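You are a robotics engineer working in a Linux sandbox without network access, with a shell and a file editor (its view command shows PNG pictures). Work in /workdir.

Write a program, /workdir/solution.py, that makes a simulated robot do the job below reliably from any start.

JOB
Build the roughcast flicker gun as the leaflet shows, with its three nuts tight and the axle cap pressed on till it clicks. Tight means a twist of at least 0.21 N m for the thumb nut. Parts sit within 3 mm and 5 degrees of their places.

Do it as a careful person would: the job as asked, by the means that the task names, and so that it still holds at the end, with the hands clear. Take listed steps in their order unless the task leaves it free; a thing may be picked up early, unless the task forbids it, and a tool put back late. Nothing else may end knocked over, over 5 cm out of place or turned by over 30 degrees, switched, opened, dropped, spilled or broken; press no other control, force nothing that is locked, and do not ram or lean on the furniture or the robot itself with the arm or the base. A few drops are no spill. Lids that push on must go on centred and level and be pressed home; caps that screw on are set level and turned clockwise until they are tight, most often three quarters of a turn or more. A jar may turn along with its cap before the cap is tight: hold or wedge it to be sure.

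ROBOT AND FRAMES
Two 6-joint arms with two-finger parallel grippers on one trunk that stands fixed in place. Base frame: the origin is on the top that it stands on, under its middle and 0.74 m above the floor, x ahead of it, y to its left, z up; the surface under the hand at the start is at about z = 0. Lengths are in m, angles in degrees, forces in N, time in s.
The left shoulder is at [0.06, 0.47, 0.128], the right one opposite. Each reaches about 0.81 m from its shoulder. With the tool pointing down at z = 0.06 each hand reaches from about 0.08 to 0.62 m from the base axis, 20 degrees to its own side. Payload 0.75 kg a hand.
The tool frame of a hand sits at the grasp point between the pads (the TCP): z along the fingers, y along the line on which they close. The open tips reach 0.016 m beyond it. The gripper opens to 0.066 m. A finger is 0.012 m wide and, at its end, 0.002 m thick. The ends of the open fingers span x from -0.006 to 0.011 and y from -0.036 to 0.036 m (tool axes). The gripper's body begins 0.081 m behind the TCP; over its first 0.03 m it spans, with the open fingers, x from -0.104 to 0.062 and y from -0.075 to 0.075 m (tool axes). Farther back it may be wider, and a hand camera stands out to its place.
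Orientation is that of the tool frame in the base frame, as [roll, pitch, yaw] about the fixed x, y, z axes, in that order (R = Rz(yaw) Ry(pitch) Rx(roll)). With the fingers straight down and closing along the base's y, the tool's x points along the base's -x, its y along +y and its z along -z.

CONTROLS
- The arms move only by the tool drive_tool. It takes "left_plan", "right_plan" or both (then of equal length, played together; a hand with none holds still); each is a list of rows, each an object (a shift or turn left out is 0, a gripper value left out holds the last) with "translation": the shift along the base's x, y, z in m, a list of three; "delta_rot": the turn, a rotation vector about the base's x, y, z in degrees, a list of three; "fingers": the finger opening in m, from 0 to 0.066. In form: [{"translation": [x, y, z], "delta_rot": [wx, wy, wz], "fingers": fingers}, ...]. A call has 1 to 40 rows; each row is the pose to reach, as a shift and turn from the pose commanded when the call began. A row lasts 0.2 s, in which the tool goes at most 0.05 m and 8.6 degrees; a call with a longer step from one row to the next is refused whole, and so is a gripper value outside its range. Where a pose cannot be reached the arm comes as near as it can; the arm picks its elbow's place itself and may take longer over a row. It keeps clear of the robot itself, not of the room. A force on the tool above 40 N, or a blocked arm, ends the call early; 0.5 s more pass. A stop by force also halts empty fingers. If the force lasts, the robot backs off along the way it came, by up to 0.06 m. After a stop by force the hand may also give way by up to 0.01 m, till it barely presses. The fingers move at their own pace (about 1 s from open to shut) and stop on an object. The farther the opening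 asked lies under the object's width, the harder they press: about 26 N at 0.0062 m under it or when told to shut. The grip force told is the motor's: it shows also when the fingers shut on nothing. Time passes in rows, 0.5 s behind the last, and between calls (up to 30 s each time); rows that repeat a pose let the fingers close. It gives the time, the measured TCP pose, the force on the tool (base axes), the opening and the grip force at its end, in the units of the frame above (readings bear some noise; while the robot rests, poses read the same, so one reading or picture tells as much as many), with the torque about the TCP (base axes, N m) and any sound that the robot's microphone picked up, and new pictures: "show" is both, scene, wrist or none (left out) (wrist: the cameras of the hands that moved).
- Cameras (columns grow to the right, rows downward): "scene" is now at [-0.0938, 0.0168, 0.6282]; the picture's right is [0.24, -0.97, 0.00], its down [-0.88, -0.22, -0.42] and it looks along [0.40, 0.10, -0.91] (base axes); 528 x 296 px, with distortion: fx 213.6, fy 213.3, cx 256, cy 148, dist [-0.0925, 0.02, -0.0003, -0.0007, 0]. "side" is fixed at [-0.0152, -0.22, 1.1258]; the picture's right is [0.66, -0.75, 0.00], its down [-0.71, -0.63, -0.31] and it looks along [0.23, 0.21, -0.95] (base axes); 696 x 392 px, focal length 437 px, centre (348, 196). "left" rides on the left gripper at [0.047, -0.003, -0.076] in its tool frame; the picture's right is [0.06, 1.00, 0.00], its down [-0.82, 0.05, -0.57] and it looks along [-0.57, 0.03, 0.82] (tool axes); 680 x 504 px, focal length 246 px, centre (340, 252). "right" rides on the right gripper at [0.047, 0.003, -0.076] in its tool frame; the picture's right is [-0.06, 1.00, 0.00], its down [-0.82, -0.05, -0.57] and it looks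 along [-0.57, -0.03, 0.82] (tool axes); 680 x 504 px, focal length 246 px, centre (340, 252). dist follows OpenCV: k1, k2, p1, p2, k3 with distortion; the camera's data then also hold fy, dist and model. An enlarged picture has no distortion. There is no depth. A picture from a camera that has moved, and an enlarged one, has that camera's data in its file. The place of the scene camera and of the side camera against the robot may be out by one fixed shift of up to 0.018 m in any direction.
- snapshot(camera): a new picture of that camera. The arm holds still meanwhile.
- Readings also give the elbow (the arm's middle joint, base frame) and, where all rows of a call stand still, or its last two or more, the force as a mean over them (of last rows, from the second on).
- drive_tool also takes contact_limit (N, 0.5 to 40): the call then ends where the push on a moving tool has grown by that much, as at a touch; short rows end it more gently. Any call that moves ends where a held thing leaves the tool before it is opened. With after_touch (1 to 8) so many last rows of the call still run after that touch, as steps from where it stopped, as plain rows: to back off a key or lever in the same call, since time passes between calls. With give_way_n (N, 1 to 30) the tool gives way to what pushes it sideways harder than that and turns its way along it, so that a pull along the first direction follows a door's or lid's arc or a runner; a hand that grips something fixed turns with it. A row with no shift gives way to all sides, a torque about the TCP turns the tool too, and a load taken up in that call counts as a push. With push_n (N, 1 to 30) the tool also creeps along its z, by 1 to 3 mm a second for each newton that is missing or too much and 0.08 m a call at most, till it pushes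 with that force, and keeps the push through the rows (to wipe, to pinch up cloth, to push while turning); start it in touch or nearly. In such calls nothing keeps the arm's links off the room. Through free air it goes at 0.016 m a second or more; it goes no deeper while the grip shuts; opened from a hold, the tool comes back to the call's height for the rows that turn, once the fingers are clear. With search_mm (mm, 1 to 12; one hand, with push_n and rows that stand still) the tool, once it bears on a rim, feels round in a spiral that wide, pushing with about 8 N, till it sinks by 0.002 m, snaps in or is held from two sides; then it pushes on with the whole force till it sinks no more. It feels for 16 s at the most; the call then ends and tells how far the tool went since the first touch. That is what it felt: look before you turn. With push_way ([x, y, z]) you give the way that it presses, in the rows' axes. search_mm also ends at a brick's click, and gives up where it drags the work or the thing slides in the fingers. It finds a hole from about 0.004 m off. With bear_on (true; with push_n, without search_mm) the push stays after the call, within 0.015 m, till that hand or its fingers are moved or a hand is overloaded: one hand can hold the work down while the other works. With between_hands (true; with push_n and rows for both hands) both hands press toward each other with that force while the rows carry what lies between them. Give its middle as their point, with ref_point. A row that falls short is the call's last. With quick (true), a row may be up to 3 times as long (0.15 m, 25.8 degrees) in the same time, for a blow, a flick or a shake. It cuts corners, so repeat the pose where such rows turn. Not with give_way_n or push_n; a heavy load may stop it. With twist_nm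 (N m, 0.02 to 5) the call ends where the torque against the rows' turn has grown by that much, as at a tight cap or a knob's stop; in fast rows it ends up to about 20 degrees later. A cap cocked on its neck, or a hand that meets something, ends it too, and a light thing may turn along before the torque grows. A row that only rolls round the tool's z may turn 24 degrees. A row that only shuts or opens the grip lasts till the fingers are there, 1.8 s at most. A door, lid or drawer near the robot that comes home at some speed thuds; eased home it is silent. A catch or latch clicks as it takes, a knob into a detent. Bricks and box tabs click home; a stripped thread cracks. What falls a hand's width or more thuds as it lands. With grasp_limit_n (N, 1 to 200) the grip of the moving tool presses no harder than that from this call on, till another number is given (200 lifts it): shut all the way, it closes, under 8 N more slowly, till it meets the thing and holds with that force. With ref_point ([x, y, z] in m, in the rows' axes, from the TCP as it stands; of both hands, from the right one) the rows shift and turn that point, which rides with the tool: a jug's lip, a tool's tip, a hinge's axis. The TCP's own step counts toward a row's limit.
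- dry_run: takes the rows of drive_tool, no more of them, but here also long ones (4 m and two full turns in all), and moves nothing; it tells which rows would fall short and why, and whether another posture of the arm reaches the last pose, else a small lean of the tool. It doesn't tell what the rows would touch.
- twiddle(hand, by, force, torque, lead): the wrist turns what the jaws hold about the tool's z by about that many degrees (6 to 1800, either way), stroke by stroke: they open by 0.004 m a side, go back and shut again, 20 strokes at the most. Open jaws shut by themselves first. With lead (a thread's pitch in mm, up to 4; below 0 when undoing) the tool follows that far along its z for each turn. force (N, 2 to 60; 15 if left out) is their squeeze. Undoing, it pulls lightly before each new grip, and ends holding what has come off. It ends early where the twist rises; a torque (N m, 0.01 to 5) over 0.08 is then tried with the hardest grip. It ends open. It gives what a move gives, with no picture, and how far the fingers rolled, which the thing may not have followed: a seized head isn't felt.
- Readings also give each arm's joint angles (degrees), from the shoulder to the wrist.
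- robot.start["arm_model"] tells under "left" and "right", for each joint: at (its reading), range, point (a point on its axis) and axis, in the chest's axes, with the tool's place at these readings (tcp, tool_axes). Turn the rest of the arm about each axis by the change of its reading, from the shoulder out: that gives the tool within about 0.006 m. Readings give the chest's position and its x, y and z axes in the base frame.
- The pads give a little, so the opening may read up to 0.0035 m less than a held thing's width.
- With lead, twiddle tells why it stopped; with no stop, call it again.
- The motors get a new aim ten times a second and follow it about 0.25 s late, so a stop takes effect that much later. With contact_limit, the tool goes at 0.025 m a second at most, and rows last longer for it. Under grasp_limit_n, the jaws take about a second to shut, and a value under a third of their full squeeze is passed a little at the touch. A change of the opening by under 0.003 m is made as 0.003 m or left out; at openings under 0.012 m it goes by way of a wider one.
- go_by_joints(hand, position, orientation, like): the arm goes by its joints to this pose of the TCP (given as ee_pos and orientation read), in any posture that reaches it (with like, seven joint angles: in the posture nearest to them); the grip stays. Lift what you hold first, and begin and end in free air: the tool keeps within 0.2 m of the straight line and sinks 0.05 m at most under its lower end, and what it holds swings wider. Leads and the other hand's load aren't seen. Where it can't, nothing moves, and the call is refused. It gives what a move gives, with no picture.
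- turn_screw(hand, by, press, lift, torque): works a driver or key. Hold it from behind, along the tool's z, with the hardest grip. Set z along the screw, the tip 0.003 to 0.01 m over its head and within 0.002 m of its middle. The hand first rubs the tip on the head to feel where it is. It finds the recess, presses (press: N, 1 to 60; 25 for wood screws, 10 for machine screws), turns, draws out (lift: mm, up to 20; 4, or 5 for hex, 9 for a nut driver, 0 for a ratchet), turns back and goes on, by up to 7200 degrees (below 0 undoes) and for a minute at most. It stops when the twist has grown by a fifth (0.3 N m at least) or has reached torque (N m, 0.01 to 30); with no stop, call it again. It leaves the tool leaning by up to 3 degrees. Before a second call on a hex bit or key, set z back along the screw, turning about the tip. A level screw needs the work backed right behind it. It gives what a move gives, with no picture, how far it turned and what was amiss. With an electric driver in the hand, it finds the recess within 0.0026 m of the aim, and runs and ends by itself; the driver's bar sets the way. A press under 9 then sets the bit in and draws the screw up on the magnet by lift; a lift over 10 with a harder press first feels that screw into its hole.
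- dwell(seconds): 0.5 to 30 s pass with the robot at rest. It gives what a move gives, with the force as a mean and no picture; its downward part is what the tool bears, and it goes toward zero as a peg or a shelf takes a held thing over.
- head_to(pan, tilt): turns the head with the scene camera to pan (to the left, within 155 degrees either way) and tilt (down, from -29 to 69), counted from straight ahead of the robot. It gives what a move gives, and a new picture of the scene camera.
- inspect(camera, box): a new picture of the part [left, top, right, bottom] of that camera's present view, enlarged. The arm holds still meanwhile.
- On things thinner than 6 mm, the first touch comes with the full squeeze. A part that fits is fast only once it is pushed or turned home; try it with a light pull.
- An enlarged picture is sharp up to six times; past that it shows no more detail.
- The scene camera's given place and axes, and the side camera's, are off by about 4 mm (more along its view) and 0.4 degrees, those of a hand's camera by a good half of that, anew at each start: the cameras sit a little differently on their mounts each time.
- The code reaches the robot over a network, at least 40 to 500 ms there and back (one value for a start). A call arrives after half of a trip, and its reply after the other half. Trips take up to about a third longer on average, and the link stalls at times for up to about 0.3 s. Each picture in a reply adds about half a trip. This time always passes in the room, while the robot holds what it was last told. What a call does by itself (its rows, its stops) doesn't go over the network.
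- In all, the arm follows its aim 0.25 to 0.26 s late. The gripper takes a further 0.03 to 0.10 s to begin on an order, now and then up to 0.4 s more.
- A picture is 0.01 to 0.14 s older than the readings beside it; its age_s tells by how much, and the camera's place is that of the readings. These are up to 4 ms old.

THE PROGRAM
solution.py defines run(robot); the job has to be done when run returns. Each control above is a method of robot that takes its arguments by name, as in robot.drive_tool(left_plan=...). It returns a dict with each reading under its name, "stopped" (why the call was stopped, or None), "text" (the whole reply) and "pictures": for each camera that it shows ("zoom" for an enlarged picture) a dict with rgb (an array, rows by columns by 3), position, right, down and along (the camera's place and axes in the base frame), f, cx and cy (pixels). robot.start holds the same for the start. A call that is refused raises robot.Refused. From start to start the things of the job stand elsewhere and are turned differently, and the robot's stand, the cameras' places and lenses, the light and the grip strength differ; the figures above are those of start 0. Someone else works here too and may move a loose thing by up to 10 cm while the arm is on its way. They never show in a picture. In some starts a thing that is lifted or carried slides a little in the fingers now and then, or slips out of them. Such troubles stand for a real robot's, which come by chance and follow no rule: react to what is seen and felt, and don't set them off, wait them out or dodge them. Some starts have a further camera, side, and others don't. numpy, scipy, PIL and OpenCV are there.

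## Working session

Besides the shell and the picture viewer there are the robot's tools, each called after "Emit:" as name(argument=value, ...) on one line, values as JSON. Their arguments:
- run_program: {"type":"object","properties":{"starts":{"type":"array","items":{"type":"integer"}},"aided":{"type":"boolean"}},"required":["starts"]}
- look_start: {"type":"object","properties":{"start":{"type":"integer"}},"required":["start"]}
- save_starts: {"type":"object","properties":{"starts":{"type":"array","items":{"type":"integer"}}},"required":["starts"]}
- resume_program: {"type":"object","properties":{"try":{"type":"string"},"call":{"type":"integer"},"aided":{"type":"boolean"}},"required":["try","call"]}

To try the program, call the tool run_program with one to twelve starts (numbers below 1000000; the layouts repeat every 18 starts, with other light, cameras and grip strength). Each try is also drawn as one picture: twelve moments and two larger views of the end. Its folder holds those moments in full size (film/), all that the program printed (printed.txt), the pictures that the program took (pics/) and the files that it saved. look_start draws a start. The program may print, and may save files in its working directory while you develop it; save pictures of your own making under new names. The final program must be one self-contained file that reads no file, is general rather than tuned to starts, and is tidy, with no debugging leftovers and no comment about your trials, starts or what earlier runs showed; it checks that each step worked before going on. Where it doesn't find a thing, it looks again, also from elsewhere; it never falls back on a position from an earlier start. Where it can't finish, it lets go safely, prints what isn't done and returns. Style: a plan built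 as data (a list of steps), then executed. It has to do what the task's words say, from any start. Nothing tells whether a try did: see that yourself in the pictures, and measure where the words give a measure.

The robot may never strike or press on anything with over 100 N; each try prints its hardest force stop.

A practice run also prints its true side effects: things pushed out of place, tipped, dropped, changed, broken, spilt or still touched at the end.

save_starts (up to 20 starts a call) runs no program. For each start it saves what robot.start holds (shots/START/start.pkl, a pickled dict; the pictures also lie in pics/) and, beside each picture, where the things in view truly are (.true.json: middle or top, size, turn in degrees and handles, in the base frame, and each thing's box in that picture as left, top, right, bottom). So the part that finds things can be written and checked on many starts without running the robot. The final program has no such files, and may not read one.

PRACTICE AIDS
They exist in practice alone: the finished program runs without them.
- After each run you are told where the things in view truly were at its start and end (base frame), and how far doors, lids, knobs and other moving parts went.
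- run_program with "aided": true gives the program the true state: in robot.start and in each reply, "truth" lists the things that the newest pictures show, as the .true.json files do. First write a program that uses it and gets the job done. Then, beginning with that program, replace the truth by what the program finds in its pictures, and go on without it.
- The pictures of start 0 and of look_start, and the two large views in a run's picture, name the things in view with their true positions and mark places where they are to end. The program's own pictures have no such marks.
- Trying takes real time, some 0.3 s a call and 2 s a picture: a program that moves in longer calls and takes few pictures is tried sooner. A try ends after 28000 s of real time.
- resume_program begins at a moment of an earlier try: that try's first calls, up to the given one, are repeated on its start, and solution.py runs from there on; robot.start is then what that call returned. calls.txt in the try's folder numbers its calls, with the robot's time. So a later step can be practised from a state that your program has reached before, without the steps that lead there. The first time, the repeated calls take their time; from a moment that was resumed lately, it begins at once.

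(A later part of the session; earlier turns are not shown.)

Emit:
resume_program(try="012_start5", call=167, aided=true)

```text
start 5: the program ran to its end; ended at 373 s after 80 calls; force stops 0; side effects: fg spacer2 is still touched; picture: runs/015_start5/film.png
truly, at the start (base frame, m): flicker gun frame middle [0.357, 0.043, 0.085], turned -85.0 degrees; square shaft middle [0.315, 0.46, 0.092], turned -90.0 degrees; spring comb wheel middle [0.226, 0.229, 0.009], turned -88.0 degrees; nylon spacer middle [0.342, -0.471, 0.006], turned -41.0 degrees; spring comb wheel middle [0.097, 0.266, 0.009], turned -1.0 degrees; nylon spacer middle [0.08, -0.261, 0.006], turned -97.0 degrees; spring comb wheel middle [0.238, -0.145, 0.009], turned -99.0 degrees; nylon spacer middle [0.424, -0.358, 0.006], turned 70.0 degrees; spring comb wheel middle [0.264, -0.286, 0.009], turned -91.0 degrees; flicker bar middle [0.38, 0.46, 0.07], turned -90.0 degrees; wooden carrying handle middle [0.301, 0.353, 0.056], turned -158.0 degrees; curved hood middle [0.412, -0.161, 0.056], turned -89.0 degrees; upper side plate middle [0.428, 0.277, 0.013], turned -90.0 degrees; crank middle [0.498, 0.023, 0.025], turned -88.0 degrees; thumb nut middle [0.137, 0.169, 0.007], turned -35.0 degrees; thumb nut middle [0.194, 0.05, 0.007], turned -61.0 degrees
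truly, at the end (base frame, m): flicker gun frame middle [0.356, 0.043, 0.085], turned -85.0 degrees; square shaft middle [0.353, 0.036, 0.082], turned -178.0 degrees; spring comb wheel middle [0.353, 0.036, 0.016], turned -88.0 degrees; nylon spacer middle [0.342, -0.471, 0.006], turned -41.0 degrees; spring comb wheel middle [0.097, 0.266, 0.009], turned -1.0 degrees; nylon spacer middle [0.08, -0.261, 0.006], turned -97.0 degrees; spring comb wheel middle [0.238, -0.145, 0.009], turned -99.0 degrees; nylon spacer middle [0.353, 0.036, 0.195], turned -23.0 degrees; spring comb wheel middle [0.264, -0.286, 0.009], turned -91.0 degrees; flicker bar middle [0.38, 0.46, 0.07], turned -90.0 degrees; wooden carrying handle middle [0.301, 0.353, 0.056], turned -158.0 degrees; curved hood middle [0.412, -0.161, 0.056], turned -89.0 degrees; upper side plate middle [0.428, 0.277, 0.013], turned -90.0 degrees; crank middle [0.498, 0.023, 0.025], turned -88.0 degrees; thumb nut middle [0.137, 0.169, 0.007], turned -35.0 degrees; thumb nut middle [0.194, 0.05, 0.007], turned -61.0 degrees
wall 65 cpu 2 calls 80
```

```bash
cd /workdir; cat runs/015*/trace.txt | cut -c1-220
```

```text
170 263s p 0 [-0.3 -0.6  4.1] [-1.2 -0.1 -5.8] None [ 0.1 -0.5  2.1]
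173 266s p 1 [-0.1 -0.3  5.2] [-0.1  0.  -6.3] None [ 0.4 -0.9  2.1]
176 271s p 2 [ 0.  -0.3  4.4] [-0.4 -0.4 -5.5] None [1.3 1.2 2.6]
179 275s p 3 [-0.5  0.2  5. ] [-0.2 -0.5 -5.4] None [0.9 0.8 2.5]
182 280s p 4 [-0.3  0.4  5. ] [-0.1 -0.4 -9.3] None [1.9 2.6 1.9]
185 284s p 5 [-1.4 -0.3  3.8] [-1.1 -0.1 -5.8] None [1.1 0.8 2.7]
188 289s p 6 [-0.2 -0.4  5.4] [ 0.   0.5 -5.1] None [0.6 1.9 1.7]
191 293s p 7 [0.9 0.5 4.7] [ 0.3  0.5 -5.3] None [-0.1 -0.5  1.3]
194 297s p 8 [-0.2 -0.1  5.4] [-0.2  0.4 -5.1] None [ 1.6 -0.2  2.8]
197 301s p 9 [0.  0.1 5.6] [-0.7  0.4 -5.4] None [0.2 0.2 1.7]
200 306s p 10 [-0.2 -0.3  4.7] [-0.5  0.2 -5.9] None [0.2 0.8 2.3]
203 310s p 11 [-0.1 -0.1  4.9] [ 0.4 -0.2 -5.5] None [0.5 0.6 1.3]
206 315s p 12 [ 0.1 -0.2  5.8] [-0.2 -0.5 -6.8] None [1.  2.3 1.3]
209 319s p 13 [0.2 0.1 4.4] [-0.3  0.4 -5.8] None [0.  0.6 3. ]
212 324s p 14 [-0.6  0.8  4.9] [-1.  -0.5 -9.9] None [0.8 3.2 2.7]
215 328s p 15 [0.2 0.2 6.1] [-1.  -0.4 -9. ] None [0.5 1.6 1.5]
219 335s p 16 [ 0.8 -0.8  2.3] [ 0.7  1.3 -1.8] [ 0.3 -0.1 -8. ] [-0.9 -1.3  1.9]
223 341s p 17 [-0.4  1.4  5.9] [-0.5  1.9 -1.6] [-0.6  0.8 -8.7] [-1.2 -2.7  0.6]
226 346s p 18 [-1.4 -0.9  4.2] [-0.8 -0.1 -4.6] None [1.2 0.8 2.1]
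229 350s p 19 [ 1.2 -0.7  5.8] [ 0.5 -0.8 -4.7] None [0.9 1.7 2.9]
233 357s p 20 [1.3 0.5 6.1] [ 0.7  1.7 -2.6] [-0.8  0.5 -8.9] [0.5 0.4 2.4]
236 361s p 21 [-1.   1.2  5.6] [-0.9  1.  -5.5] None [0.9 0.5 2.8]
239 366s p 22 [-1.9 -0.4  4.4] [-1.3  0.2 -4.6] None [0.6 0.8 2.4]
242 370s p 23 [ 0.6 -0.4  5.6] [ 0.  -0.6 -5.1] None [1.6 1.  1.9]
243 371s lag [[ 0.25  1.5   1.09  0.15  0.42  0.36]
 [-0.22  0.47  0.05 -0.07  0.1  -0.3 ]]
246 372s sight#1 spacer <353.9 36.4 189.2 y-23.6 t8.7> d [-0.7 -1.2  0.3 -7.5  4.   0. ] sc 0.77 seen 1.01 sp [0.05 0.07 0.04]
246 372s in hand 28.70 [-0.67 -1.24  0.28 -7.46  3.97 -0.  ]
247 372s sight#2 shaft <355.1 38.0 2.9 y-177.2 t0.2> d [ 0.5 -0.  -0.8 -0.1 -0.  -3.6] sc 0.72 seen 0.53 sp [0.47 0.29 0.61]
```

```bash
cd /workdir; ls; ls src dev runs; wc -l src/*.py; cat src/a_geometry.py src/b_parts.py
```

```text
dev
pics
runs
shots
solution.py
src
start0
dev:
base0.py
build.py
dims.py
dry.py
logger.py
look.py
meas.py
mont.py
ortho.py
reg004.pkl
reg5.py
show.py
steps.py
views2.pkl

runs:
002_start2
003_start2
004_start2
005_start2
006_start2
007_start2
008_start0
008_start2
008_start5
008_start9
009_start5
010_start5
011_start5
012_start5
013_start5
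014_start5
015_start5

src:
a_geometry.py
b_parts.py
c_vision.py
d_arm.py
e_rig.py
g_space.py
h_grips.py
i_job.py
  188 src/a_geometry.py
   60 src/b_parts.py
  235 src/c_vision.py
  209 src/d_arm.py
  112 src/e_rig.py
   81 src/g_space.py
   44 src/h_grips.py
  221 src/i_job.py
 1150 total
"""Builds the roughcast flicker gun. Lengths are in mm and angles in degrees; poses are 4x4 matrices."""
import functools
import itertools
from collections import namedtuple

import cv2
import numpy as np
from numpy.linalg import inv, norm
from scipy.optimize import least_squares
from scipy.spatial import ConvexHull, cKDTree
from scipy.spatial.transform import Rotation

cv2.setNumThreads(1)


class Trouble(Exception):
    """A step did not come out as it should."""


# ---------------------------------------------------------------- geometry

def shift(x=0.0, y=0.0, z=0.0):
    T = np.eye(4)
    T[:3, 3] = x, y, z
    return T


def turn(axis, angle):
    i, j = {'x': (1, 2), 'y': (2, 0), 'z': (0, 1)}[axis]
    T = np.eye(4)
    T[i, i] = T[j, j] = np.cos(np.radians(angle))
    T[j, i] = np.sin(np.radians(angle))
    T[i, j] = -T[j, i]
    return T


def twist(v):
    """The pose for a shift v[:3] and a rotation vector v[3:]."""
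    T = shift(*v[:3])
    T[:3, :3] = cv2.Rodrigues(np.radians(np.array(v[3:], float)))[0]
    return T


def untwist(T):
    return np.r_[T[:3, 3], Rotation.from_matrix(T[:3, :3]).as_rotvec(degrees=True)]


def apply(T, points):
    return np.asarray(points, float) @ T[:3, :3].T + T[:3, 3]


def upright(x, y, z=0.0, yaw=0.0):
    return shift(x, y, z) @ turn('z', yaw)


def yaw_of(T):
    return np.degrees(np.arctan2(T[1, 0] - T[0, 1], T[0, 0] + T[1, 1]))


def tilt_of(T):
    return np.degrees(np.arccos(np.clip(T[2, 2], -1, 1)))


def wrap(angle, period=360):
    return (angle + period / 2) % period - period / 2


def unit(v):
    return v / np.maximum(norm(v, axis=-1, keepdims=True), 1e-9)


def polar(radius, angle):
    a = np.radians(angle)
    return np.stack([radius * np.cos(a), radius * np.sin(a)], -1)


def level(points, z):
    points = np.asarray(points, float)
    return np.c_[points, np.full(len(points), z)]


def circle(radius, z, at=(0, 0), n=32):
    return level(polar(radius, np.arange(n) * 360 / n) + at, z)


def square(width, z):
    ring = circle(1, 0)[:, :2]
    return level(ring / abs(ring).max(1, keepdims=True) * width / 2, z)


def lathe(profile, at=(0, 0), n=32):
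    return [circle(r, z, at, n) for r, z in profile]


def tube(outer, inner, z0, z1, at=(0, 0), n=32):
    return lathe([(inner, z0), (outer, z0), (outer, z1), (inner, z1)], at, n)


def slab(outline, z0, z1):
    middle = np.tile(np.mean(outline, 0), (len(outline), 1))
    return [level(middle, z0), level(outline, z0), level(outline, z1), level(middle, z1)]


def box(x0, x1, y0, y1, z0, z1):
    return slab([(x0, y0), (x1, y0), (x1, y1), (x0, y1)], z0, z1)


def strip(path, thickness, z0, z1):
    """An upright wall along a path."""
    path = np.asarray(path, float)
    side = unit(np.gradient(path, axis=0))[:, ::-1] * (thickness / 2, -thickness / 2)
    middle, outline = np.r_[path, path[::-1]], np.r_[path + side, (path - side)[::-1]]
    return [level(middle, z0), level(outline, z0), level(outline, z1), level(middle, z1)]


class Shape:
    """A body made of lofts (closed rows of rings). Only the first `drawn` lofts give edges to look for."""

    def __init__(self, lofts, drawn=None, gap=3.0):
        quads, ends, sides = [], [], []
        for k, rings in enumerate(lofts):
            a = np.array(rings, float)
            b, d = np.roll(a, -1, 1), np.roll(a, -1, 0)
            q = np.stack([a, b, np.roll(b, -1, 0), d], 2)
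            n = unit(np.cross(q[:, :, 2] - q[:, :, 0], q[:, :, 3] - q[:, :, 1]))
            quads.append(q.reshape(-1, 4, 3))
            if drawn is None or k < drawn:
                for axis, other in ((0, b), (1, d)):
                    ends.append(np.stack([a, other], 2).reshape(-1, 2, 3))
                    sides.append(np.stack([n, np.roll(n, 1, axis)], 2).reshape(-1, 2, 3))
        quads, ends, sides = map(np.concatenate, (quads, ends, sides))
        area = np.cross(quads[:, 2] - quads[:, 0], quads[:, 3] - quads[:, 1])
        real = norm(area, axis=1) > 1e-6
        self.quads, self.normals = quads[real], unit(area[real])
        bend = (sides[:, 0] * sides[:, 1]).sum(1)
        real = (norm(ends[:, 1] - ends[:, 0], axis=1) > 1e-3) & (norm(sides, axis=2).min(1) > 0.5) & (bend < 0.99999)
        self.ends, self.sides, self.sharp = ends[real], sides[real], bend[real] < 0.8
        corners = self.quads.reshape(-1, 3)
        self.low, self.high = corners.min(0), corners.max(0)
        self.middle = (self.low + self.high) / 2
        self.radius = norm(corners - self.middle, axis=1).max()
        self.hull = corners[ConvexHull(corners).vertices]
        self.gap, self._skin = gap, None

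    @property
    def skin(self):
        """Points spread over the surface."""
        if self._skin is None:
            points, gap = [], self.gap
            for a, b, c, d in self.quads:
                u = np.linspace(0, 1, 2 + int(max(norm(b - a), norm(c - d)) / gap * 1.5))[:, None, None]
                v = np.linspace(0, 1, 2 + int(max(norm(d - a), norm(c - b)) / gap * 1.5))[None, :, None]
                points.append(((a + (b - a) * u) * (1 - v) + (d + (c - d) * u) * v).reshape(-1, 3))
            points = np.concatenate(points)
            self._skin = points[np.unique(np.round(points / gap), axis=0, return_index=True)[1]]
        return self._skin

    def hides(self, eye, points, slack=0.6):
        """Which points lie behind the body, seen from the eye (both in the body's frame)."""
        rays = points - eye
        reach = norm(rays, axis=1)
        rays = rays / reach[:, None]
        along = rays @ (self.middle - eye)
        near = (norm(self.middle - eye) ** 2 - along ** 2 < self.radius ** 2) & (along - self.radius < reach)
        hidden = np.zeros(len(points), bool)
        if near.any():
            q = self.quads - eye
            depth = (q[:, 0] * self.normals).sum(1)
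            front = depth < 0
            q, d = q[front], rays[near].astype(np.float32)
            hit = (d * (reach[near, None] - slack).astype(np.float32)) @ (self.normals[front] / depth[front, None]).T.astype(np.float32) > 1
            for k in range(4):
                hit &= d @ unit(np.cross(q[:, k], q[:, (k + 1) % 4])).T.astype(np.float32) <= 0
            hidden[near] = hit.any(1)
        return hidden

    def contour(self, eye, spacing):
        """Points and directions along the edges and outlines that face the eye (in the body's frame)."""
        facing = ((eye - self.ends[:, :1]) * self.sides).sum(2) > 0
        ends = self.ends[(facing.any(1) & self.sharp) | (facing[:, 0] != facing[:, 1])]
        span = ends[:, 1] - ends[:, 0]
        seen = norm(np.cross(span, unit(ends.mean(1) - eye)), axis=1) + 1e-9
        total = np.cumsum(seen)
        s = np.arange(spacing / 2, total[-1], spacing)
        k = np.searchsorted(total, s)
        points = ends[k, 1] - span[k] * ((total[k] - s) / seen[k])[:, None]
        keep = ~self.hides(eye, points)
        return points[keep], unit(span[k][keep])
# ---------------------------------------------------------------- the kit and the hand

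ROD_A, ROD_B, ROD_C, PIN_D = (-85.2, 75.0), (19.0, 71.1), (80.1, -73.6), (59.0, 12.1)
BASE_TOP, PIN_TOP, ROD_TOP, SHAFT_TOP, AXLE_TOP = 4.0, 115.2, 137.2, 160.0, 169.0
OUTLINE = np.concatenate([polar(r, np.arange(a, b + 1, 15)) + at for at, r, a, b in (
    (ROD_A, 19.9, 90, 195), ((0, 0), 76, 210, 255), (ROD_C, 13.8, 270, 360),
    ((81.8, 30), 12.1, 0, 60), (ROD_B, 13.8, 60, 90))])
HOOD_WALL = np.r_[polar(66.1, np.linspace(75, 270, 27)), [(40, -66.1), (80, -66.1)]]


def rod(at, radius, top, tip, taper):
    return lathe([(0, BASE_TOP), (radius, BASE_TOP), (radius, top - taper), (tip, top), (0, top)], at, 16)


def keyed_hub(radius, height):
    return [square(14.8, 0), circle(radius, 0), circle(radius, height), square(14.8, height)]


def tines(phase):
    return [strip(polar(np.linspace(16, 50, 6), a + phase + np.array([0, 0.6, 2.7, 6, 9.5, 14.1])), 1.4, 0, 8)
            for a in range(0, 360, 20)]


def taper(*sections):
    """A loft through rectangles (x0, x1, y0, y1, z), z rising."""
    rings = [level([(x0, y0), (x1, y0), (x1, y1), (x0, y1)], z) for x0, x1, y0, y1, z in sections]
    return [np.tile(rings[0].mean(0), (4, 1))] + rings + [np.tile(rings[-1].mean(0), (4, 1))]


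RODS = [rod((0, 0), 4, AXLE_TOP, 2.55, 2.2), rod(PIN_D, 3, PIN_TOP, 1.58, 4.6)] + [
    rod(at, 4, ROD_TOP, 3.05, 1.8) for at in (ROD_A, ROD_B, ROD_C)]
SHAPES = {
    'frame': Shape([slab(OUTLINE, 0, BASE_TOP)] + RODS),
    'shaft': Shape([[circle(4.6, 0), circle(13, 0), circle(13, 3), square(13.6, 3), square(13.6, 155.8),
                     circle(4.6, 155.8)]]),
    'wheel': Shape([keyed_hub(16, 18)] + tines(9), drawn=1),
    'spacer': Shape([tube(15, 10.3, 0, 12, n=24)]),
    'handle': Shape([lathe([(4.55, 0), (12, 0), (14.7, 28), (15.6, 56.3), (14.7, 84.6), (12, 112.6), (4.55, 112.6)],
                           n=24)]),
    'bar': Shape([tube(6.8, 3.4, 0, 111, n=24)]),
    'hood': Shape([strip(HOOD_WALL, 1.8, 0, 113)] + [tube(7.5, 4.7, 0, 113, at, 16) for at in (ROD_B, ROD_C)]),
    'plate': Shape([slab(OUTLINE, 0, 4), tube(18, 10.7, 4, 26, n=24)] + [
        lathe([(4.8, 0), (5.3, 0), (5.3, 4.01), (4.8, 4.02)], at, 16) for at in (ROD_A, ROD_B, ROD_C)]),
    'nut': Shape([[circle(r, z, n=12) for r, z in ((4.45, 0), (14, 0), (14, 14), (4.45, 14))]]),
    'crank': Shape([keyed_hub(14.8, 14), box(13, 73, -7.5, 7.5, 0, 6),
                    lathe([(0, 6), (6, 6), (6, 12), (10.8, 17), (10.8, 47), (8.5, 50), (0, 50)], (66, 0), 20)]),
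    'cap': Shape([lathe([(0, 0), (9.5, 0), (9.5, 12), (0, 13.5)], n=24)]),
    'rack': Shape([box(-30, 30, -100, 100, 0, 14)] + [lathe([(0, 14), (3, 14), (3, 44), (0, 44)], (0, y), 8)
                                                       for y in (-65, 0, 65)], drawn=1),
    'leaflet': Shape([taper((0, 8, -212, 212, 0), (149, 157, -212, 212, 257))], gap=8),
    'post': Shape([lathe([(0, 0), (52, 0), (52, 12), (45, 14), (45, 600), (0, 600)], n=16)], gap=8),
}

FINGER = (-28, 33, 7, 28, -55), (-22.5, 19.5, 5.9, 23, -40), (-1.6, 8.1, 0, 2, 16)
FINGER_FOOT = -24, 24, -4, 30, -81, -55
FINGERS = (Shape([taper(*FINGER), box(*FINGER_FOOT)], drawn=1),
           Shape([taper(*[(x0, x1, -y1, -y0, z) for x0, x1, y0, y1, z in FINGER]),
                  box(*FINGER_FOOT[:2], -FINGER_FOOT[3], -FINGER_FOOT[2], *FINGER_FOOT[4:])], drawn=1))
PALM = Shape([box(-27, 27, -78, 78, -112, -79), box(24, 65, -15, 15, -98, -68), box(-35, 35, -39, 39, -215, -112),
              taper((-78, -24, -33, 33, -143), (-115, -24, -33, 33, -110), (-107, -82, -33, 33, -80))], gap=7)
```

```bash
cd /workdir; cat src/c_vision.py src/d_arm.py
```

```text
# ---------------------------------------------------------------- vision

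Fit = namedtuple('Fit', 'pose score seen spread')


def sample(image, uv, mode=cv2.INTER_LINEAR):
    flat = uv.reshape(-1, uv.shape[-2], 2).astype(np.float32)
    return cv2.remap(image, flat, None, mode).reshape(uv.shape[:-1] + image.shape[2:])


def meet(pose, rays, z=0.0):
    rays = rays @ pose[:3, :3].T
    return pose[:3, 3] + rays * ((z - pose[2, 3]) / np.minimum(rays[:, 2:], -1e-3))


class View:
    """A pinhole picture and the pose of its camera (x right, y down, z along)."""

    def __init__(self, rgb, pose, f, cx, cy):
        self.rgb, self.pose, self.f, self.cx, self.cy = rgb, pose, f, cx, cy
        self.size = np.array(rgb.shape[1::-1])
        self.cache = {}

    def moved(self, T):
        view = View(self.rgb, T @ self.pose, self.f, self.cx, self.cy)
        view.cache = self.cache
        return view

    def project(self, points):
        c = (points - self.pose[:3, 3]) @ self.pose[:3, :3]
        return c[..., :2] / np.maximum(c[..., 2:], 1e-3) * self.f + (self.cx - 0.5, self.cy - 0.5)

    def rays(self, uv):
        """Directions through pixels, in the camera's frame."""
        return np.c_[(uv - (self.cx - 0.5, self.cy - 0.5)) / self.f, np.ones(len(uv))]

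    def ground(self, uv, z=0.0):
        """Where the rays through pixels meet a level plane."""
        return meet(self.pose, self.rays(uv), z)

    def shows(self, points, border=3):
        uv = self.project(points)
        return ((uv > border) & (uv < self.size - 1 - border)).all(-1)

    def grain(self, point):
        """Millimetres a pixel at a point."""
        return max(apply(inv(self.pose), point)[2], 30) / self.f

    def gradients(self, step=1):
        """Doubled-angle colour gradients and the energy to set them against, at 1/step of the size."""
        if ('gradients', step) not in self.cache:
            image = self.rgb.astype(np.float32)
            if step > 1:
                image = cv2.resize(image, None, fx=1 / step, fy=1 / step, interpolation=cv2.INTER_AREA)
            image = cv2.GaussianBlur(image, (0, 0), 0.8)
            gx, gy = cv2.Scharr(image, -1, 1, 0, scale=1 / 32), cv2.Scharr(image, -1, 0, 1, scale=1 / 32)
            add = np.ones((1, 3), np.float32)
            xx, yy, xy = (cv2.transform(a, add) for a in (gx * gx, gy * gy, gx * gy))
            energy, light = xx + yy, cv2.transform(image, add / 3)
            noise = np.median(energy[::4, ::4][light[::4, ::4] > 0])
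            floor = 2 * noise + (0.03 * light) ** 2 + 0.5
            self.cache['gradients', step] = cv2.merge([xx - yy, 2 * xy, floor, energy])
        return self.cache['gradients', step]

    def directions(self, step):
        """Edge directions regardless of contrast, spread over about `step` pixels."""
        if ('directions', step) not in self.cache:
            base = max(step // 2, 1)
            g = self.gradients(base)
            field = g[..., :2] / (g[..., 2] + cv2.GaussianBlur(g[..., 3], (0, 0), 1.5))[..., None]
            self.cache['directions', step] = cv2.GaussianBlur(field, (0, 0), 0.6 * step / base), base
        return self.cache['directions', step]

    def contour(self, shape, T, covers, gap):
        """The edge points of a shape that this view shows, about `gap` pixels apart, in the shape's frame."""
        eye = self.pose[:3, 3]
        points, ways = shape.contour(apply(inv(T), eye), gap * self.grain(apply(T, shape.middle)))
        world = apply(T, points)
        keep = self.shows(world)
        for other, place in covers:
            back = inv(place)
            keep[keep] = ~other.hides(apply(back, eye), apply(back, world[keep]))
        return points[keep], ways[keep]

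    def normals(self, T, points, ways):
        uv = self.project(apply(T, points))
        return uv, unit(self.project(apply(T, points + 0.05 * ways)) - uv)[:, ::-1] * (1, -1)

    def peaks(self, uv, normals, span):
        """Offsets and weights of the edges that cross each point's normal."""
        offsets = np.arange(-span - 1, span + 2)
        g = sample(self.gradients(), uv[:, None] + offsets[:, None] * normals[:, None], cv2.INTER_CUBIC)
        along = np.sqrt(np.maximum((g[..., :2] * doubled(normals)[:, None]).sum(2), 0))
        a, b, c = along[:, :-2], along[:, 1:-1], along[:, 2:]
        peak = (b > a) & (b >= c)
        place = offsets[1:-1] + np.where(peak, 0.5 * (a - c) / np.minimum(a - 2 * b + c, -1e-6), 0)
        against = abs(g[:, 1:-1, 3]) + abs(g[:, 1:-1, 2]) + 0.05 * along.max(1, keepdims=True) ** 2 + 1e-6
        return place, peak * np.minimum(b * b / against, 1) ** 2


def doubled(normals):
    return np.c_[normals[:, 0] ** 2 - normals[:, 1] ** 2, 2 * normals[:, 0] * normals[:, 1]]


def fit(shape, guess, sigma, views, covers=(), pivot=None, count=260):
    """Fits a shape's pose to the edges in the views.

    sigma is the doubt in the guess: shifts along and turns about the shape's axes, at the pivot.
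    The score is the share of the expected edges that were found, and `seen` the share in sight.
    """
    sigma = np.asarray(sigma, float)
    at = shift(*(shape.middle if pivot is None else pivot))
    start, back = guess @ at, inv(at)

    def pose(x):
        return start @ twist(x * sigma) @ back

    def edges(x, count):
        found, share, T = [], 0, pose(x)
        for view in views:
            grain = view.grain(apply(T, shape.middle))
            whole = len(shape.contour(apply(inv(T), view.pose[:3, 3]), shape.radius / 8)[0]) * shape.radius / 8 / grain
            gap = max(min(whole, 4000) / count, 1.5)
            points, ways = view.contour(shape, T, covers, gap)
            if len(points) >= 8:
                found.append((view, points, ways))
                share = max(share, len(points) * gap / whole)
        return found, share

    def linear(x, found):
        for view, points, ways in found:
            uv, normals = view.normals(pose(x), points, ways)
            slopes = np.stack([view.project(apply(pose(x + d), points)) - uv for d in np.eye(6) * 0.01], 2) / 0.01
            yield view, uv, normals, slopes, (slopes * normals[:, :, None]).sum(1)

    def search(x, reach):
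        """The best cells of a grid over the region x + reach * [-1, 1]^6, and the region of one cell."""
        rows = list(linear(x, found))
        across = np.concatenate([r[4] for r in rows]) @ reach
        _, size, axes = np.linalg.svd(across / np.sqrt(len(across)), full_matrices=False)
        step = 1
        while np.prod(2 * np.round(size / step) + 1) > 2500:
            step *= 2
        counts = np.round(size / step)
        cell = reach @ axes.T / np.maximum(size / step, 1)
        grid = np.stack(np.meshgrid(*[np.arange(-n, n + 1) for n in counts]), -1).reshape(-1, 6) @ cell.T
        score = 0
        for view, uv, normals, slopes, _ in rows:
            field, base = view.directions(min(step, 16))
            moved = (uv + 0.5 + (grid @ slopes.reshape(-1, 6).T).reshape(len(grid), -1, 2)) / base - 0.5
            score = score + sample(field, moved).reshape(len(grid), -1) @ doubled(normals).ravel()
        score = score / len(across) - 0.002 / np.sqrt(step) * ((x + grid) ** 2).sum(1)
        return x + grid[score.argmax()], 1.5 * cell, step

    def refine(x, spans):
        for span in spans:
            rows = list(linear(x, found))
            place, weight = map(np.concatenate, zip(*[r[0].peaks(r[1], r[2], span) for r in rows]))
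            across, index, d = np.concatenate([r[4] for r in rows]), np.arange(len(place)), np.zeros(6)
            trust = min(1, 60 / len(place))
            for width in np.geomspace(span / 2, max(span / 5, 0.7), 5):
                miss = place - (across @ d)[:, None]
                w = weight * np.exp(-0.5 * (miss / width) ** 2)
                k = w.argmax(1)
                w, miss = w[index, k], miss[index, k]
                info = across.T * (w * trust / width ** 2) @ across + np.eye(6)
                d += np.linalg.solve(info, across.T @ (w * trust / width ** 2 * miss) - x - d)
            x = x + d
        miss = place - (across @ d)[:, None]
        return x, (np.sqrt(weight) * np.exp(-0.5 * (miss / 1.2) ** 2)).max(1).mean(), info

    x, reach = np.zeros(6), 2.5 * np.eye(6)
    for _ in range(6):
        found, share = edges(x, count // 2)
        if not found:
            return Fit(guess, 0.0, 0.0, sigma)
        x, reach, step = search(x, reach)
        if step <= 2:
            break
    found, share = edges(x, count)
    if not found:
        return Fit(guess, 0.0, 0.0, sigma)
    x, score, info = refine(x, (7, 4, 3))
    return Fit(pose(x), score, share, np.sqrt(np.diag(inv(info))) * sigma)


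def wood_grain(rgb, valid):
    """The fine texture of a picture, and where it has the colour that most of it has."""
    light = np.log(rgb.astype(np.float32).mean(2) + 8)
    soft = np.log(cv2.GaussianBlur(rgb.astype(np.float32), (0, 0), 1.5) + 4)
    hue = soft[..., ::2] - soft[..., 1:2]
    valid = valid & (light > np.log(30))
    wood = valid & (norm(hue - np.median(hue[valid], 0), axis=2) < 0.2) if valid.any() else valid
    return cv2.GaussianBlur(light, (0, 0), 0.9) - cv2.GaussianBlur(light, (0, 0), 3), wood.astype(np.float32)


def match_table(view, overview, half=18):
    """Pairs of rays, of a hand's view and of the overview, that meet on the table top."""
    if 'grain' not in overview.cache:
        overview.cache['grain'] = wood_grain(overview.rgb, overview.rgb.any(2))
    texture, bare = overview.cache['grain']
    centre = overview.project(view.ground(np.array([[view.cx, 0.75 * view.cy]]))[0])
    low, high = np.maximum(centre - 260, 0).astype(int), np.minimum(centre + 260, overview.size).astype(int)
    if (high - low).min() < 100:
        return None
    pixels = np.stack(np.meshgrid(*map(np.arange, low, high)), -1)
    ground = overview.ground(pixels.reshape(-1, 2)).reshape(pixels.shape[:2] + (3,))
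    steep = unit(view.pose[:3, 3] - ground)[..., 2] > 0.6
    for reach, stride, slack in ((55, 20, 5), (9, 20, 1.5), (3, 14, 0.8)):
        uv = view.project(ground)
        mine, wood = wood_grain(sample(view.rgb, uv, cv2.INTER_CUBIC), view.shows(ground) & steep)
        wood, pairs = cv2.blur(wood, (2 * half + 5,) * 2), []
        for i, j in itertools.product(*[range(half, n - half, stride) for n in mine.shape]):
            corner = np.maximum(pixels[i, j] - half - reach, 0)
            window = texture[corner[1]:pixels[i, j, 1] + half + reach + 1, corner[0]:pixels[i, j, 0] + half + reach + 1]
            if wood[i, j] < 0.95:
                continue
            likeness = cv2.matchTemplate(window, mine[i - half:i + half + 1, j - half:j + half + 1], cv2.TM_CCOEFF_NORMED)
            _, best, _, (u, v) = cv2.minMaxLoc(likeness)
            found = corner + half + (u, v)
            if best > 0.4 and 0 < u < likeness.shape[1] - 1 and 0 < v < likeness.shape[0] - 1 and bare[found[1], found[0]]:
                a, b = np.array([likeness[v, u - 1], likeness[v - 1, u]]), np.array([likeness[v, u + 1], likeness[v + 1, u]])
                pairs.append((uv[i, j], ground[i, j, :2], found + 0.5 * (a - b) / np.minimum(a - 2 * best + b, -1e-6)))
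        if len(pairs) < 12:
            return None
        own, here, there = map(np.array, zip(*pairs))
        target = overview.ground(there)[:, :2]
        good = cv2.findHomography(here, target, cv2.RANSAC, slack)[1].ravel() > 0
        if good.sum() < 12:
            return None
        rays, pose = view.rays(own[good]), view.pose
        x = least_squares(lambda x: np.r_[(meet(pose @ twist(x), rays)[:, :2] - target[good]).ravel(), x / 10],
                          np.zeros(6), loss='soft_l1').x
        view = view.moved(pose @ twist(x) @ inv(pose))
    return rays, overview.rays(there[good])
# ---------------------------------------------------------------- the arms

UPPER_ARM, FOREARM, HAND, ELBOW_SET = 305.9, 300.0, 199.7, 11.22
SHOULDER = {'left': np.array([60, 470, 128.0]), 'right': np.array([60, -470, 128.0])}
MOUNT = {'left': twist((47, -2.9, -75.75, -28.08, -26.46, 83.64)),
         'right': twist((47, 2.9, -75.6, -26.88, -28.54, 90.23))}
JOINT_LOW, JOINT_HIGH = np.array([-175, -104, 2, -175, 5, -175]), np.array([175, 70, 178, 175, 126, 175])
USUAL_LAG = np.array([(0.25, 1.5, 1.0, 0.15, 0.2, 0.3), (-0.25, 0.4, 0.2, -0.15, 0.0, -0.3)])
OPEN = 66.0


def links(side, q):
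    """The elbow, the wrist and the tool's pose for the joint angles of an ideal arm."""
    base = shift(*SHOULDER[side]) @ turn('z', q[0])
    elbow = base @ turn('y', q[1] + ELBOW_SET) @ shift(z=UPPER_ARM)
    wrist = elbow @ turn('y', q[2] - ELBOW_SET) @ shift(z=FOREARM)
    return elbow[:3, 3], wrist[:3, 3], wrist @ turn('z', q[3]) @ turn('y', q[4]) @ turn('z', q[5]) @ shift(z=HAND)


def chain(side, q):
    return links(side, q)[2]


def joints(side, T):
    """The joint angles of an ideal arm for tool poses; NaN where they are out of reach."""
    x, y, z = np.moveaxis(T[..., :3, 3] - HAND * T[..., :3, 2] - SHOULDER[side], -1, 0)
    reach, waist, lean = np.sqrt(x * x + y * y + z * z), np.arctan2(y, x), np.arctan2(np.hypot(x, y), z)
    with np.errstate(invalid='ignore'):
        upper = lean - np.arccos((UPPER_ARM ** 2 + reach ** 2 - FOREARM ** 2) / (2 * UPPER_ARM * reach))
        fore = lean + np.arccos((FOREARM ** 2 + reach ** 2 - UPPER_ARM ** 2) / (2 * FOREARM * reach))
    cw, sw, cf, sf = np.cos(waist), np.sin(waist), np.cos(fore), np.sin(fore)
    back = np.stack([cw * cf, sw * cf, -sf, -sw, cw, 0 * cw, cw * sf, sw * sf, cf], -1).reshape(x.shape + (3, 3))
    M = back @ T[..., :3, :3]
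    q = np.stack([waist, upper, fore - upper, np.arctan2(M[..., 1, 2], M[..., 0, 2]),
                  np.arccos(np.clip(M[..., 2, 2], -1, 1)), np.arctan2(M[..., 2, 1], -M[..., 2, 0])], -1)
    return np.degrees(q) + (0, -ELBOW_SET, ELBOW_SET, 0, 0, 0)


def span(*postures):
    """Roughly how far the hand goes through these postures."""
    return norm(np.diff(postures, axis=0) * (9.5, 9.5, 7.5, 3.5, 4, 2), axis=1).sum()


def sweep(side, a, b, shares):
    """Postures between two others: the first three joints go evenly, and the tool keeps its lean as it swings."""
    tools = [chain(side, a + (b - a) * s) for s in np.linspace(0, 1, 7)]
    swing = wrap(np.diff([np.degrees(np.arctan2(T[1, 1], T[0, 1])) for T in tools])).sum()
    rest = untwist(inv(turn('z', swing) @ tools[0]) @ tools[-1])[3:]
    poses = []
    for s in shares:
        T = turn('z', swing * s) @ tools[0] @ twist(np.r_[0, 0, 0, rest * s])
        T[:3, 3] = links(side, a + (b - a) * s)[1] + HAND * T[:3, 2]
        poses.append(T)
    return joints(side, np.array(poses))


def pointing(heading, tilt=0.0):
    """A tool that points down, leant by tilt toward heading. With tilt above 0 its camera is underneath."""
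    return turn('z', heading) @ turn('y', 180 - tilt)


def camera_pose(picture):
    T = shift(*np.array(picture['position']) * 1000)
    T[:3, :3] = Rotation.from_matrix(np.c_[picture['right'], picture['down'], picture['along']]).as_matrix()
    return T


class Flaws:
    """How an arm differs from its readings: joint offsets, sag, the camera's seat and the arm's stand."""
    DOUBT = np.array([3.0] * 6 + [0.4, 0.6, 0.2] + [2.0] * 3 + [0.25] * 3 + [4, 4, 1.5, 0.4, 0.4])
    USUAL = np.array([0.0] * 6 + [0.1, -0.5, 0] + [0] * 11)

    def __init__(self, side, values=USUAL):
        self.side, self.values = side, np.array(values)
        self.mount = twist(values[9:15]) @ MOUNT[side]
        self.stand = shift(*SHOULDER[side]) @ twist([*values[15:], 0]) @ shift(*-SHOULDER[side])

    def bend(self, q):
        upper, fore = np.radians(q[..., 1] + ELBOW_SET), np.radians(q[..., 1] + q[..., 2])
        roll, pitch = np.radians(q[..., 3]), np.radians(q[..., 4])
        hand = np.sin(fore) * np.cos(pitch) + np.cos(fore) * np.sin(pitch) * np.cos(roll)
        bend = np.zeros(q.shape) + self.values[:6]
        bend[..., 1] += self.values[6] * (np.sin(upper) + 0.55 * np.sin(fore) + 0.1 * hand)
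        bend[..., 2] += self.values[7] * (np.sin(fore) + 0.2 * hand)
        bend[..., 4] += self.values[8] * hand
        return bend

    def tool(self, q):
        return self.stand @ chain(self.side, q + self.bend(q))

    def camera(self, q):
        return self.tool(q) @ self.mount

    def solve(self, T):
        q = joints(self.side, inv(self.stand) @ T)
        return q - self.bend(q - self.bend(q))


class Arm:
    """One arm: true poses from its readings, and moves that allow for the friction in its joints."""

    def __init__(self, rig, side):
        self.rig, self.side, self.flaws = rig, side, Flaws(side)
        self.offset, self.offsets = np.zeros(3), 0
        self.lag, self.rising = USUAL_LAG.copy(), np.zeros(6, int)
        self.read(rig.robot.start)
        self.aim, self.goal = chain(side, self.q), self.q

    def read(self, reply):
        T = shift(*np.array(reply[self.side + '_ee_pos']) * 1000)
        T[:3, :3] = Rotation.from_euler('xyz', reply[self.side + '_orientation'], degrees=True).as_matrix()
        picture = (reply.get('pictures') or {}).get(self.side)
        if picture:
            self.offsets += 1
            self.offset += (T[:3, 3] - self.told(picture)[:3, 3] - self.offset) / self.offsets
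        self.q = joints(self.side, shift(*-self.offset) @ T)
        self.width = reply[self.side + '_width'] * 1000
        self.force = np.array(reply[self.side + '_contact_force'])

    def told(self, picture):
        return camera_pose(picture) @ inv(MOUNT[self.side])

    @property
    def tool(self):
        return self.flaws.tool(self.q)

    def jaws(self, tool=None, width=None):
        tool, width = self.tool if tool is None else tool, self.width if width is None else width
        return [(finger, tool @ shift(y=s * width / 2)) for finger, s in zip(FINGERS, (1, -1))]

    def look(self, points=None):
        """A picture from the hand, enlarged on the points if there are any."""
        if points is None:
            picture = self.rig.call('snapshot', camera=self.side)['pictures'][self.side]
        else:
            lens = self.rig.robot.start['pictures'][self.side]
            picture = self.rig.enlarge(self.side, as_view(lens, self.flaws.camera(self.q)), points)
        self.q = joints(self.side, self.told(picture))
        return as_view(picture, self.flaws.camera(self.q))

    def reset(self, q):
        """Goes to the joint angles in free air, so that the commanded pose is known again."""
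        self.aim, self.goal = chain(self.side, q - self.lag.mean(0)), q
        self.rig.call('go_by_joints', hand=self.side, position=(self.aim[:3, 3] / 1000).tolist(),
                      orientation=Rotation.from_matrix(self.aim[:3, :3]).as_euler('xyz', degrees=True).tolist())

    def send(self, aims, fingers=None, **options):
        """Plays commanded poses, one a row."""
        while aims:
            rows = []
            for aim in aims[:40]:
                spin = Rotation.from_matrix(aim[:3, :3] @ self.aim[:3, :3].T).as_rotvec(degrees=True)
                if norm(spin) > 150:
                    break
                rows.append({'translation': ((aim - self.aim)[:3, 3] / 1000).tolist(), 'delta_rot': spin.tolist()})
            if fingers is not None:
                rows[0]['fingers'] = float(np.clip(fingers, 0, OPEN)) / 1000
            reply = self.rig.call('drive_tool', **{self.side + '_plan': rows}, **options)
            self.aim, aims = aims[len(rows) - 1], aims[len(rows):]
            if reply['stopped']:
                self.aim, self.goal = chain(self.side, self.q), self.q
                break
        return reply

    def play(self, path, pace=40.0, free=True, rest=0, **options):
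        """Follows joint angles at `pace` mm a row. In free air the end teaches what the joints lag."""
        aims, command, moved = [], joints(self.side, self.aim), np.zeros(6)
        for q in path:
            if np.isnan(q).any():
                raise Trouble('the %s arm cannot reach a pose' % self.side)
            rising = np.where(abs(q - self.goal) > 0.04, q > self.goal, self.rising)
            self.rising, moved = rising, moved * (rising == self.rising) + abs(q - self.goal)
            target = q - self.lag[rising, range(6)]
            bare = untwist(inv(chain(self.side, self.goal)) @ chain(self.side, q))
            count = int(np.ceil(max(norm(bare[:3]) / pace, norm(bare[3:]) / 7.5, abs(q - self.goal).max() / 12, 1e-3)))
            while True:
                steps = [chain(self.side, command + (target - command) * (k + 1) / count) for k in range(count)]
                gaps = np.array([untwist(inv(a) @ b) for a, b in zip([chain(self.side, command)] + steps, steps)])
                if norm(gaps[:, :3], axis=1).max() < 48 and norm(gaps[:, 3:], axis=1).max() < 8.4:
                    break
                count += 1
            aims, command, self.goal = aims + steps, target, q
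        reply = self.send(aims + aims[-1:] * rest, **options)
        if free and reply['stopped']:
            raise Trouble('the %s arm was stopped: %s' % (self.side, reply['stopped']))
        if free:
            self.lag[self.rising, range(6)] += 0.5 * (moved > 0.6) * np.clip(self.q - self.goal, -1.5, 1.5)
        return reply

    def line(self, T, start=None, step=15.0):
        """Joint angles along a straight way to a true pose."""
        start = self.flaws.tool(self.goal) if start is None else start
        way, spin = (T - start)[:3, 3], untwist(T @ inv(start))[3:]
        count = int(np.ceil(max(norm(way) / step, norm(spin) / 7, 1e-3)))
        poses = []
        for k in np.arange(1, count + 1) / count:
            poses.append(twist(np.r_[0, 0, 0, spin * k]) @ start)
            poses[-1][:3, 3] = start[:3, 3] + way * k
        return self.flaws.solve(np.array(poses))

    def move(self, T, pace=25.0, **options):
        return self.play(self.line(T, step=max(pace, 5)), pace, **options)

    def grip(self, width, **options):
        return self.send([self.aim], fingers=width, **options)


def as_view(picture, pose):
    return View(np.ascontiguousarray(picture['rgb']), pose, picture['f'], picture['cx'], picture['cy'])
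```

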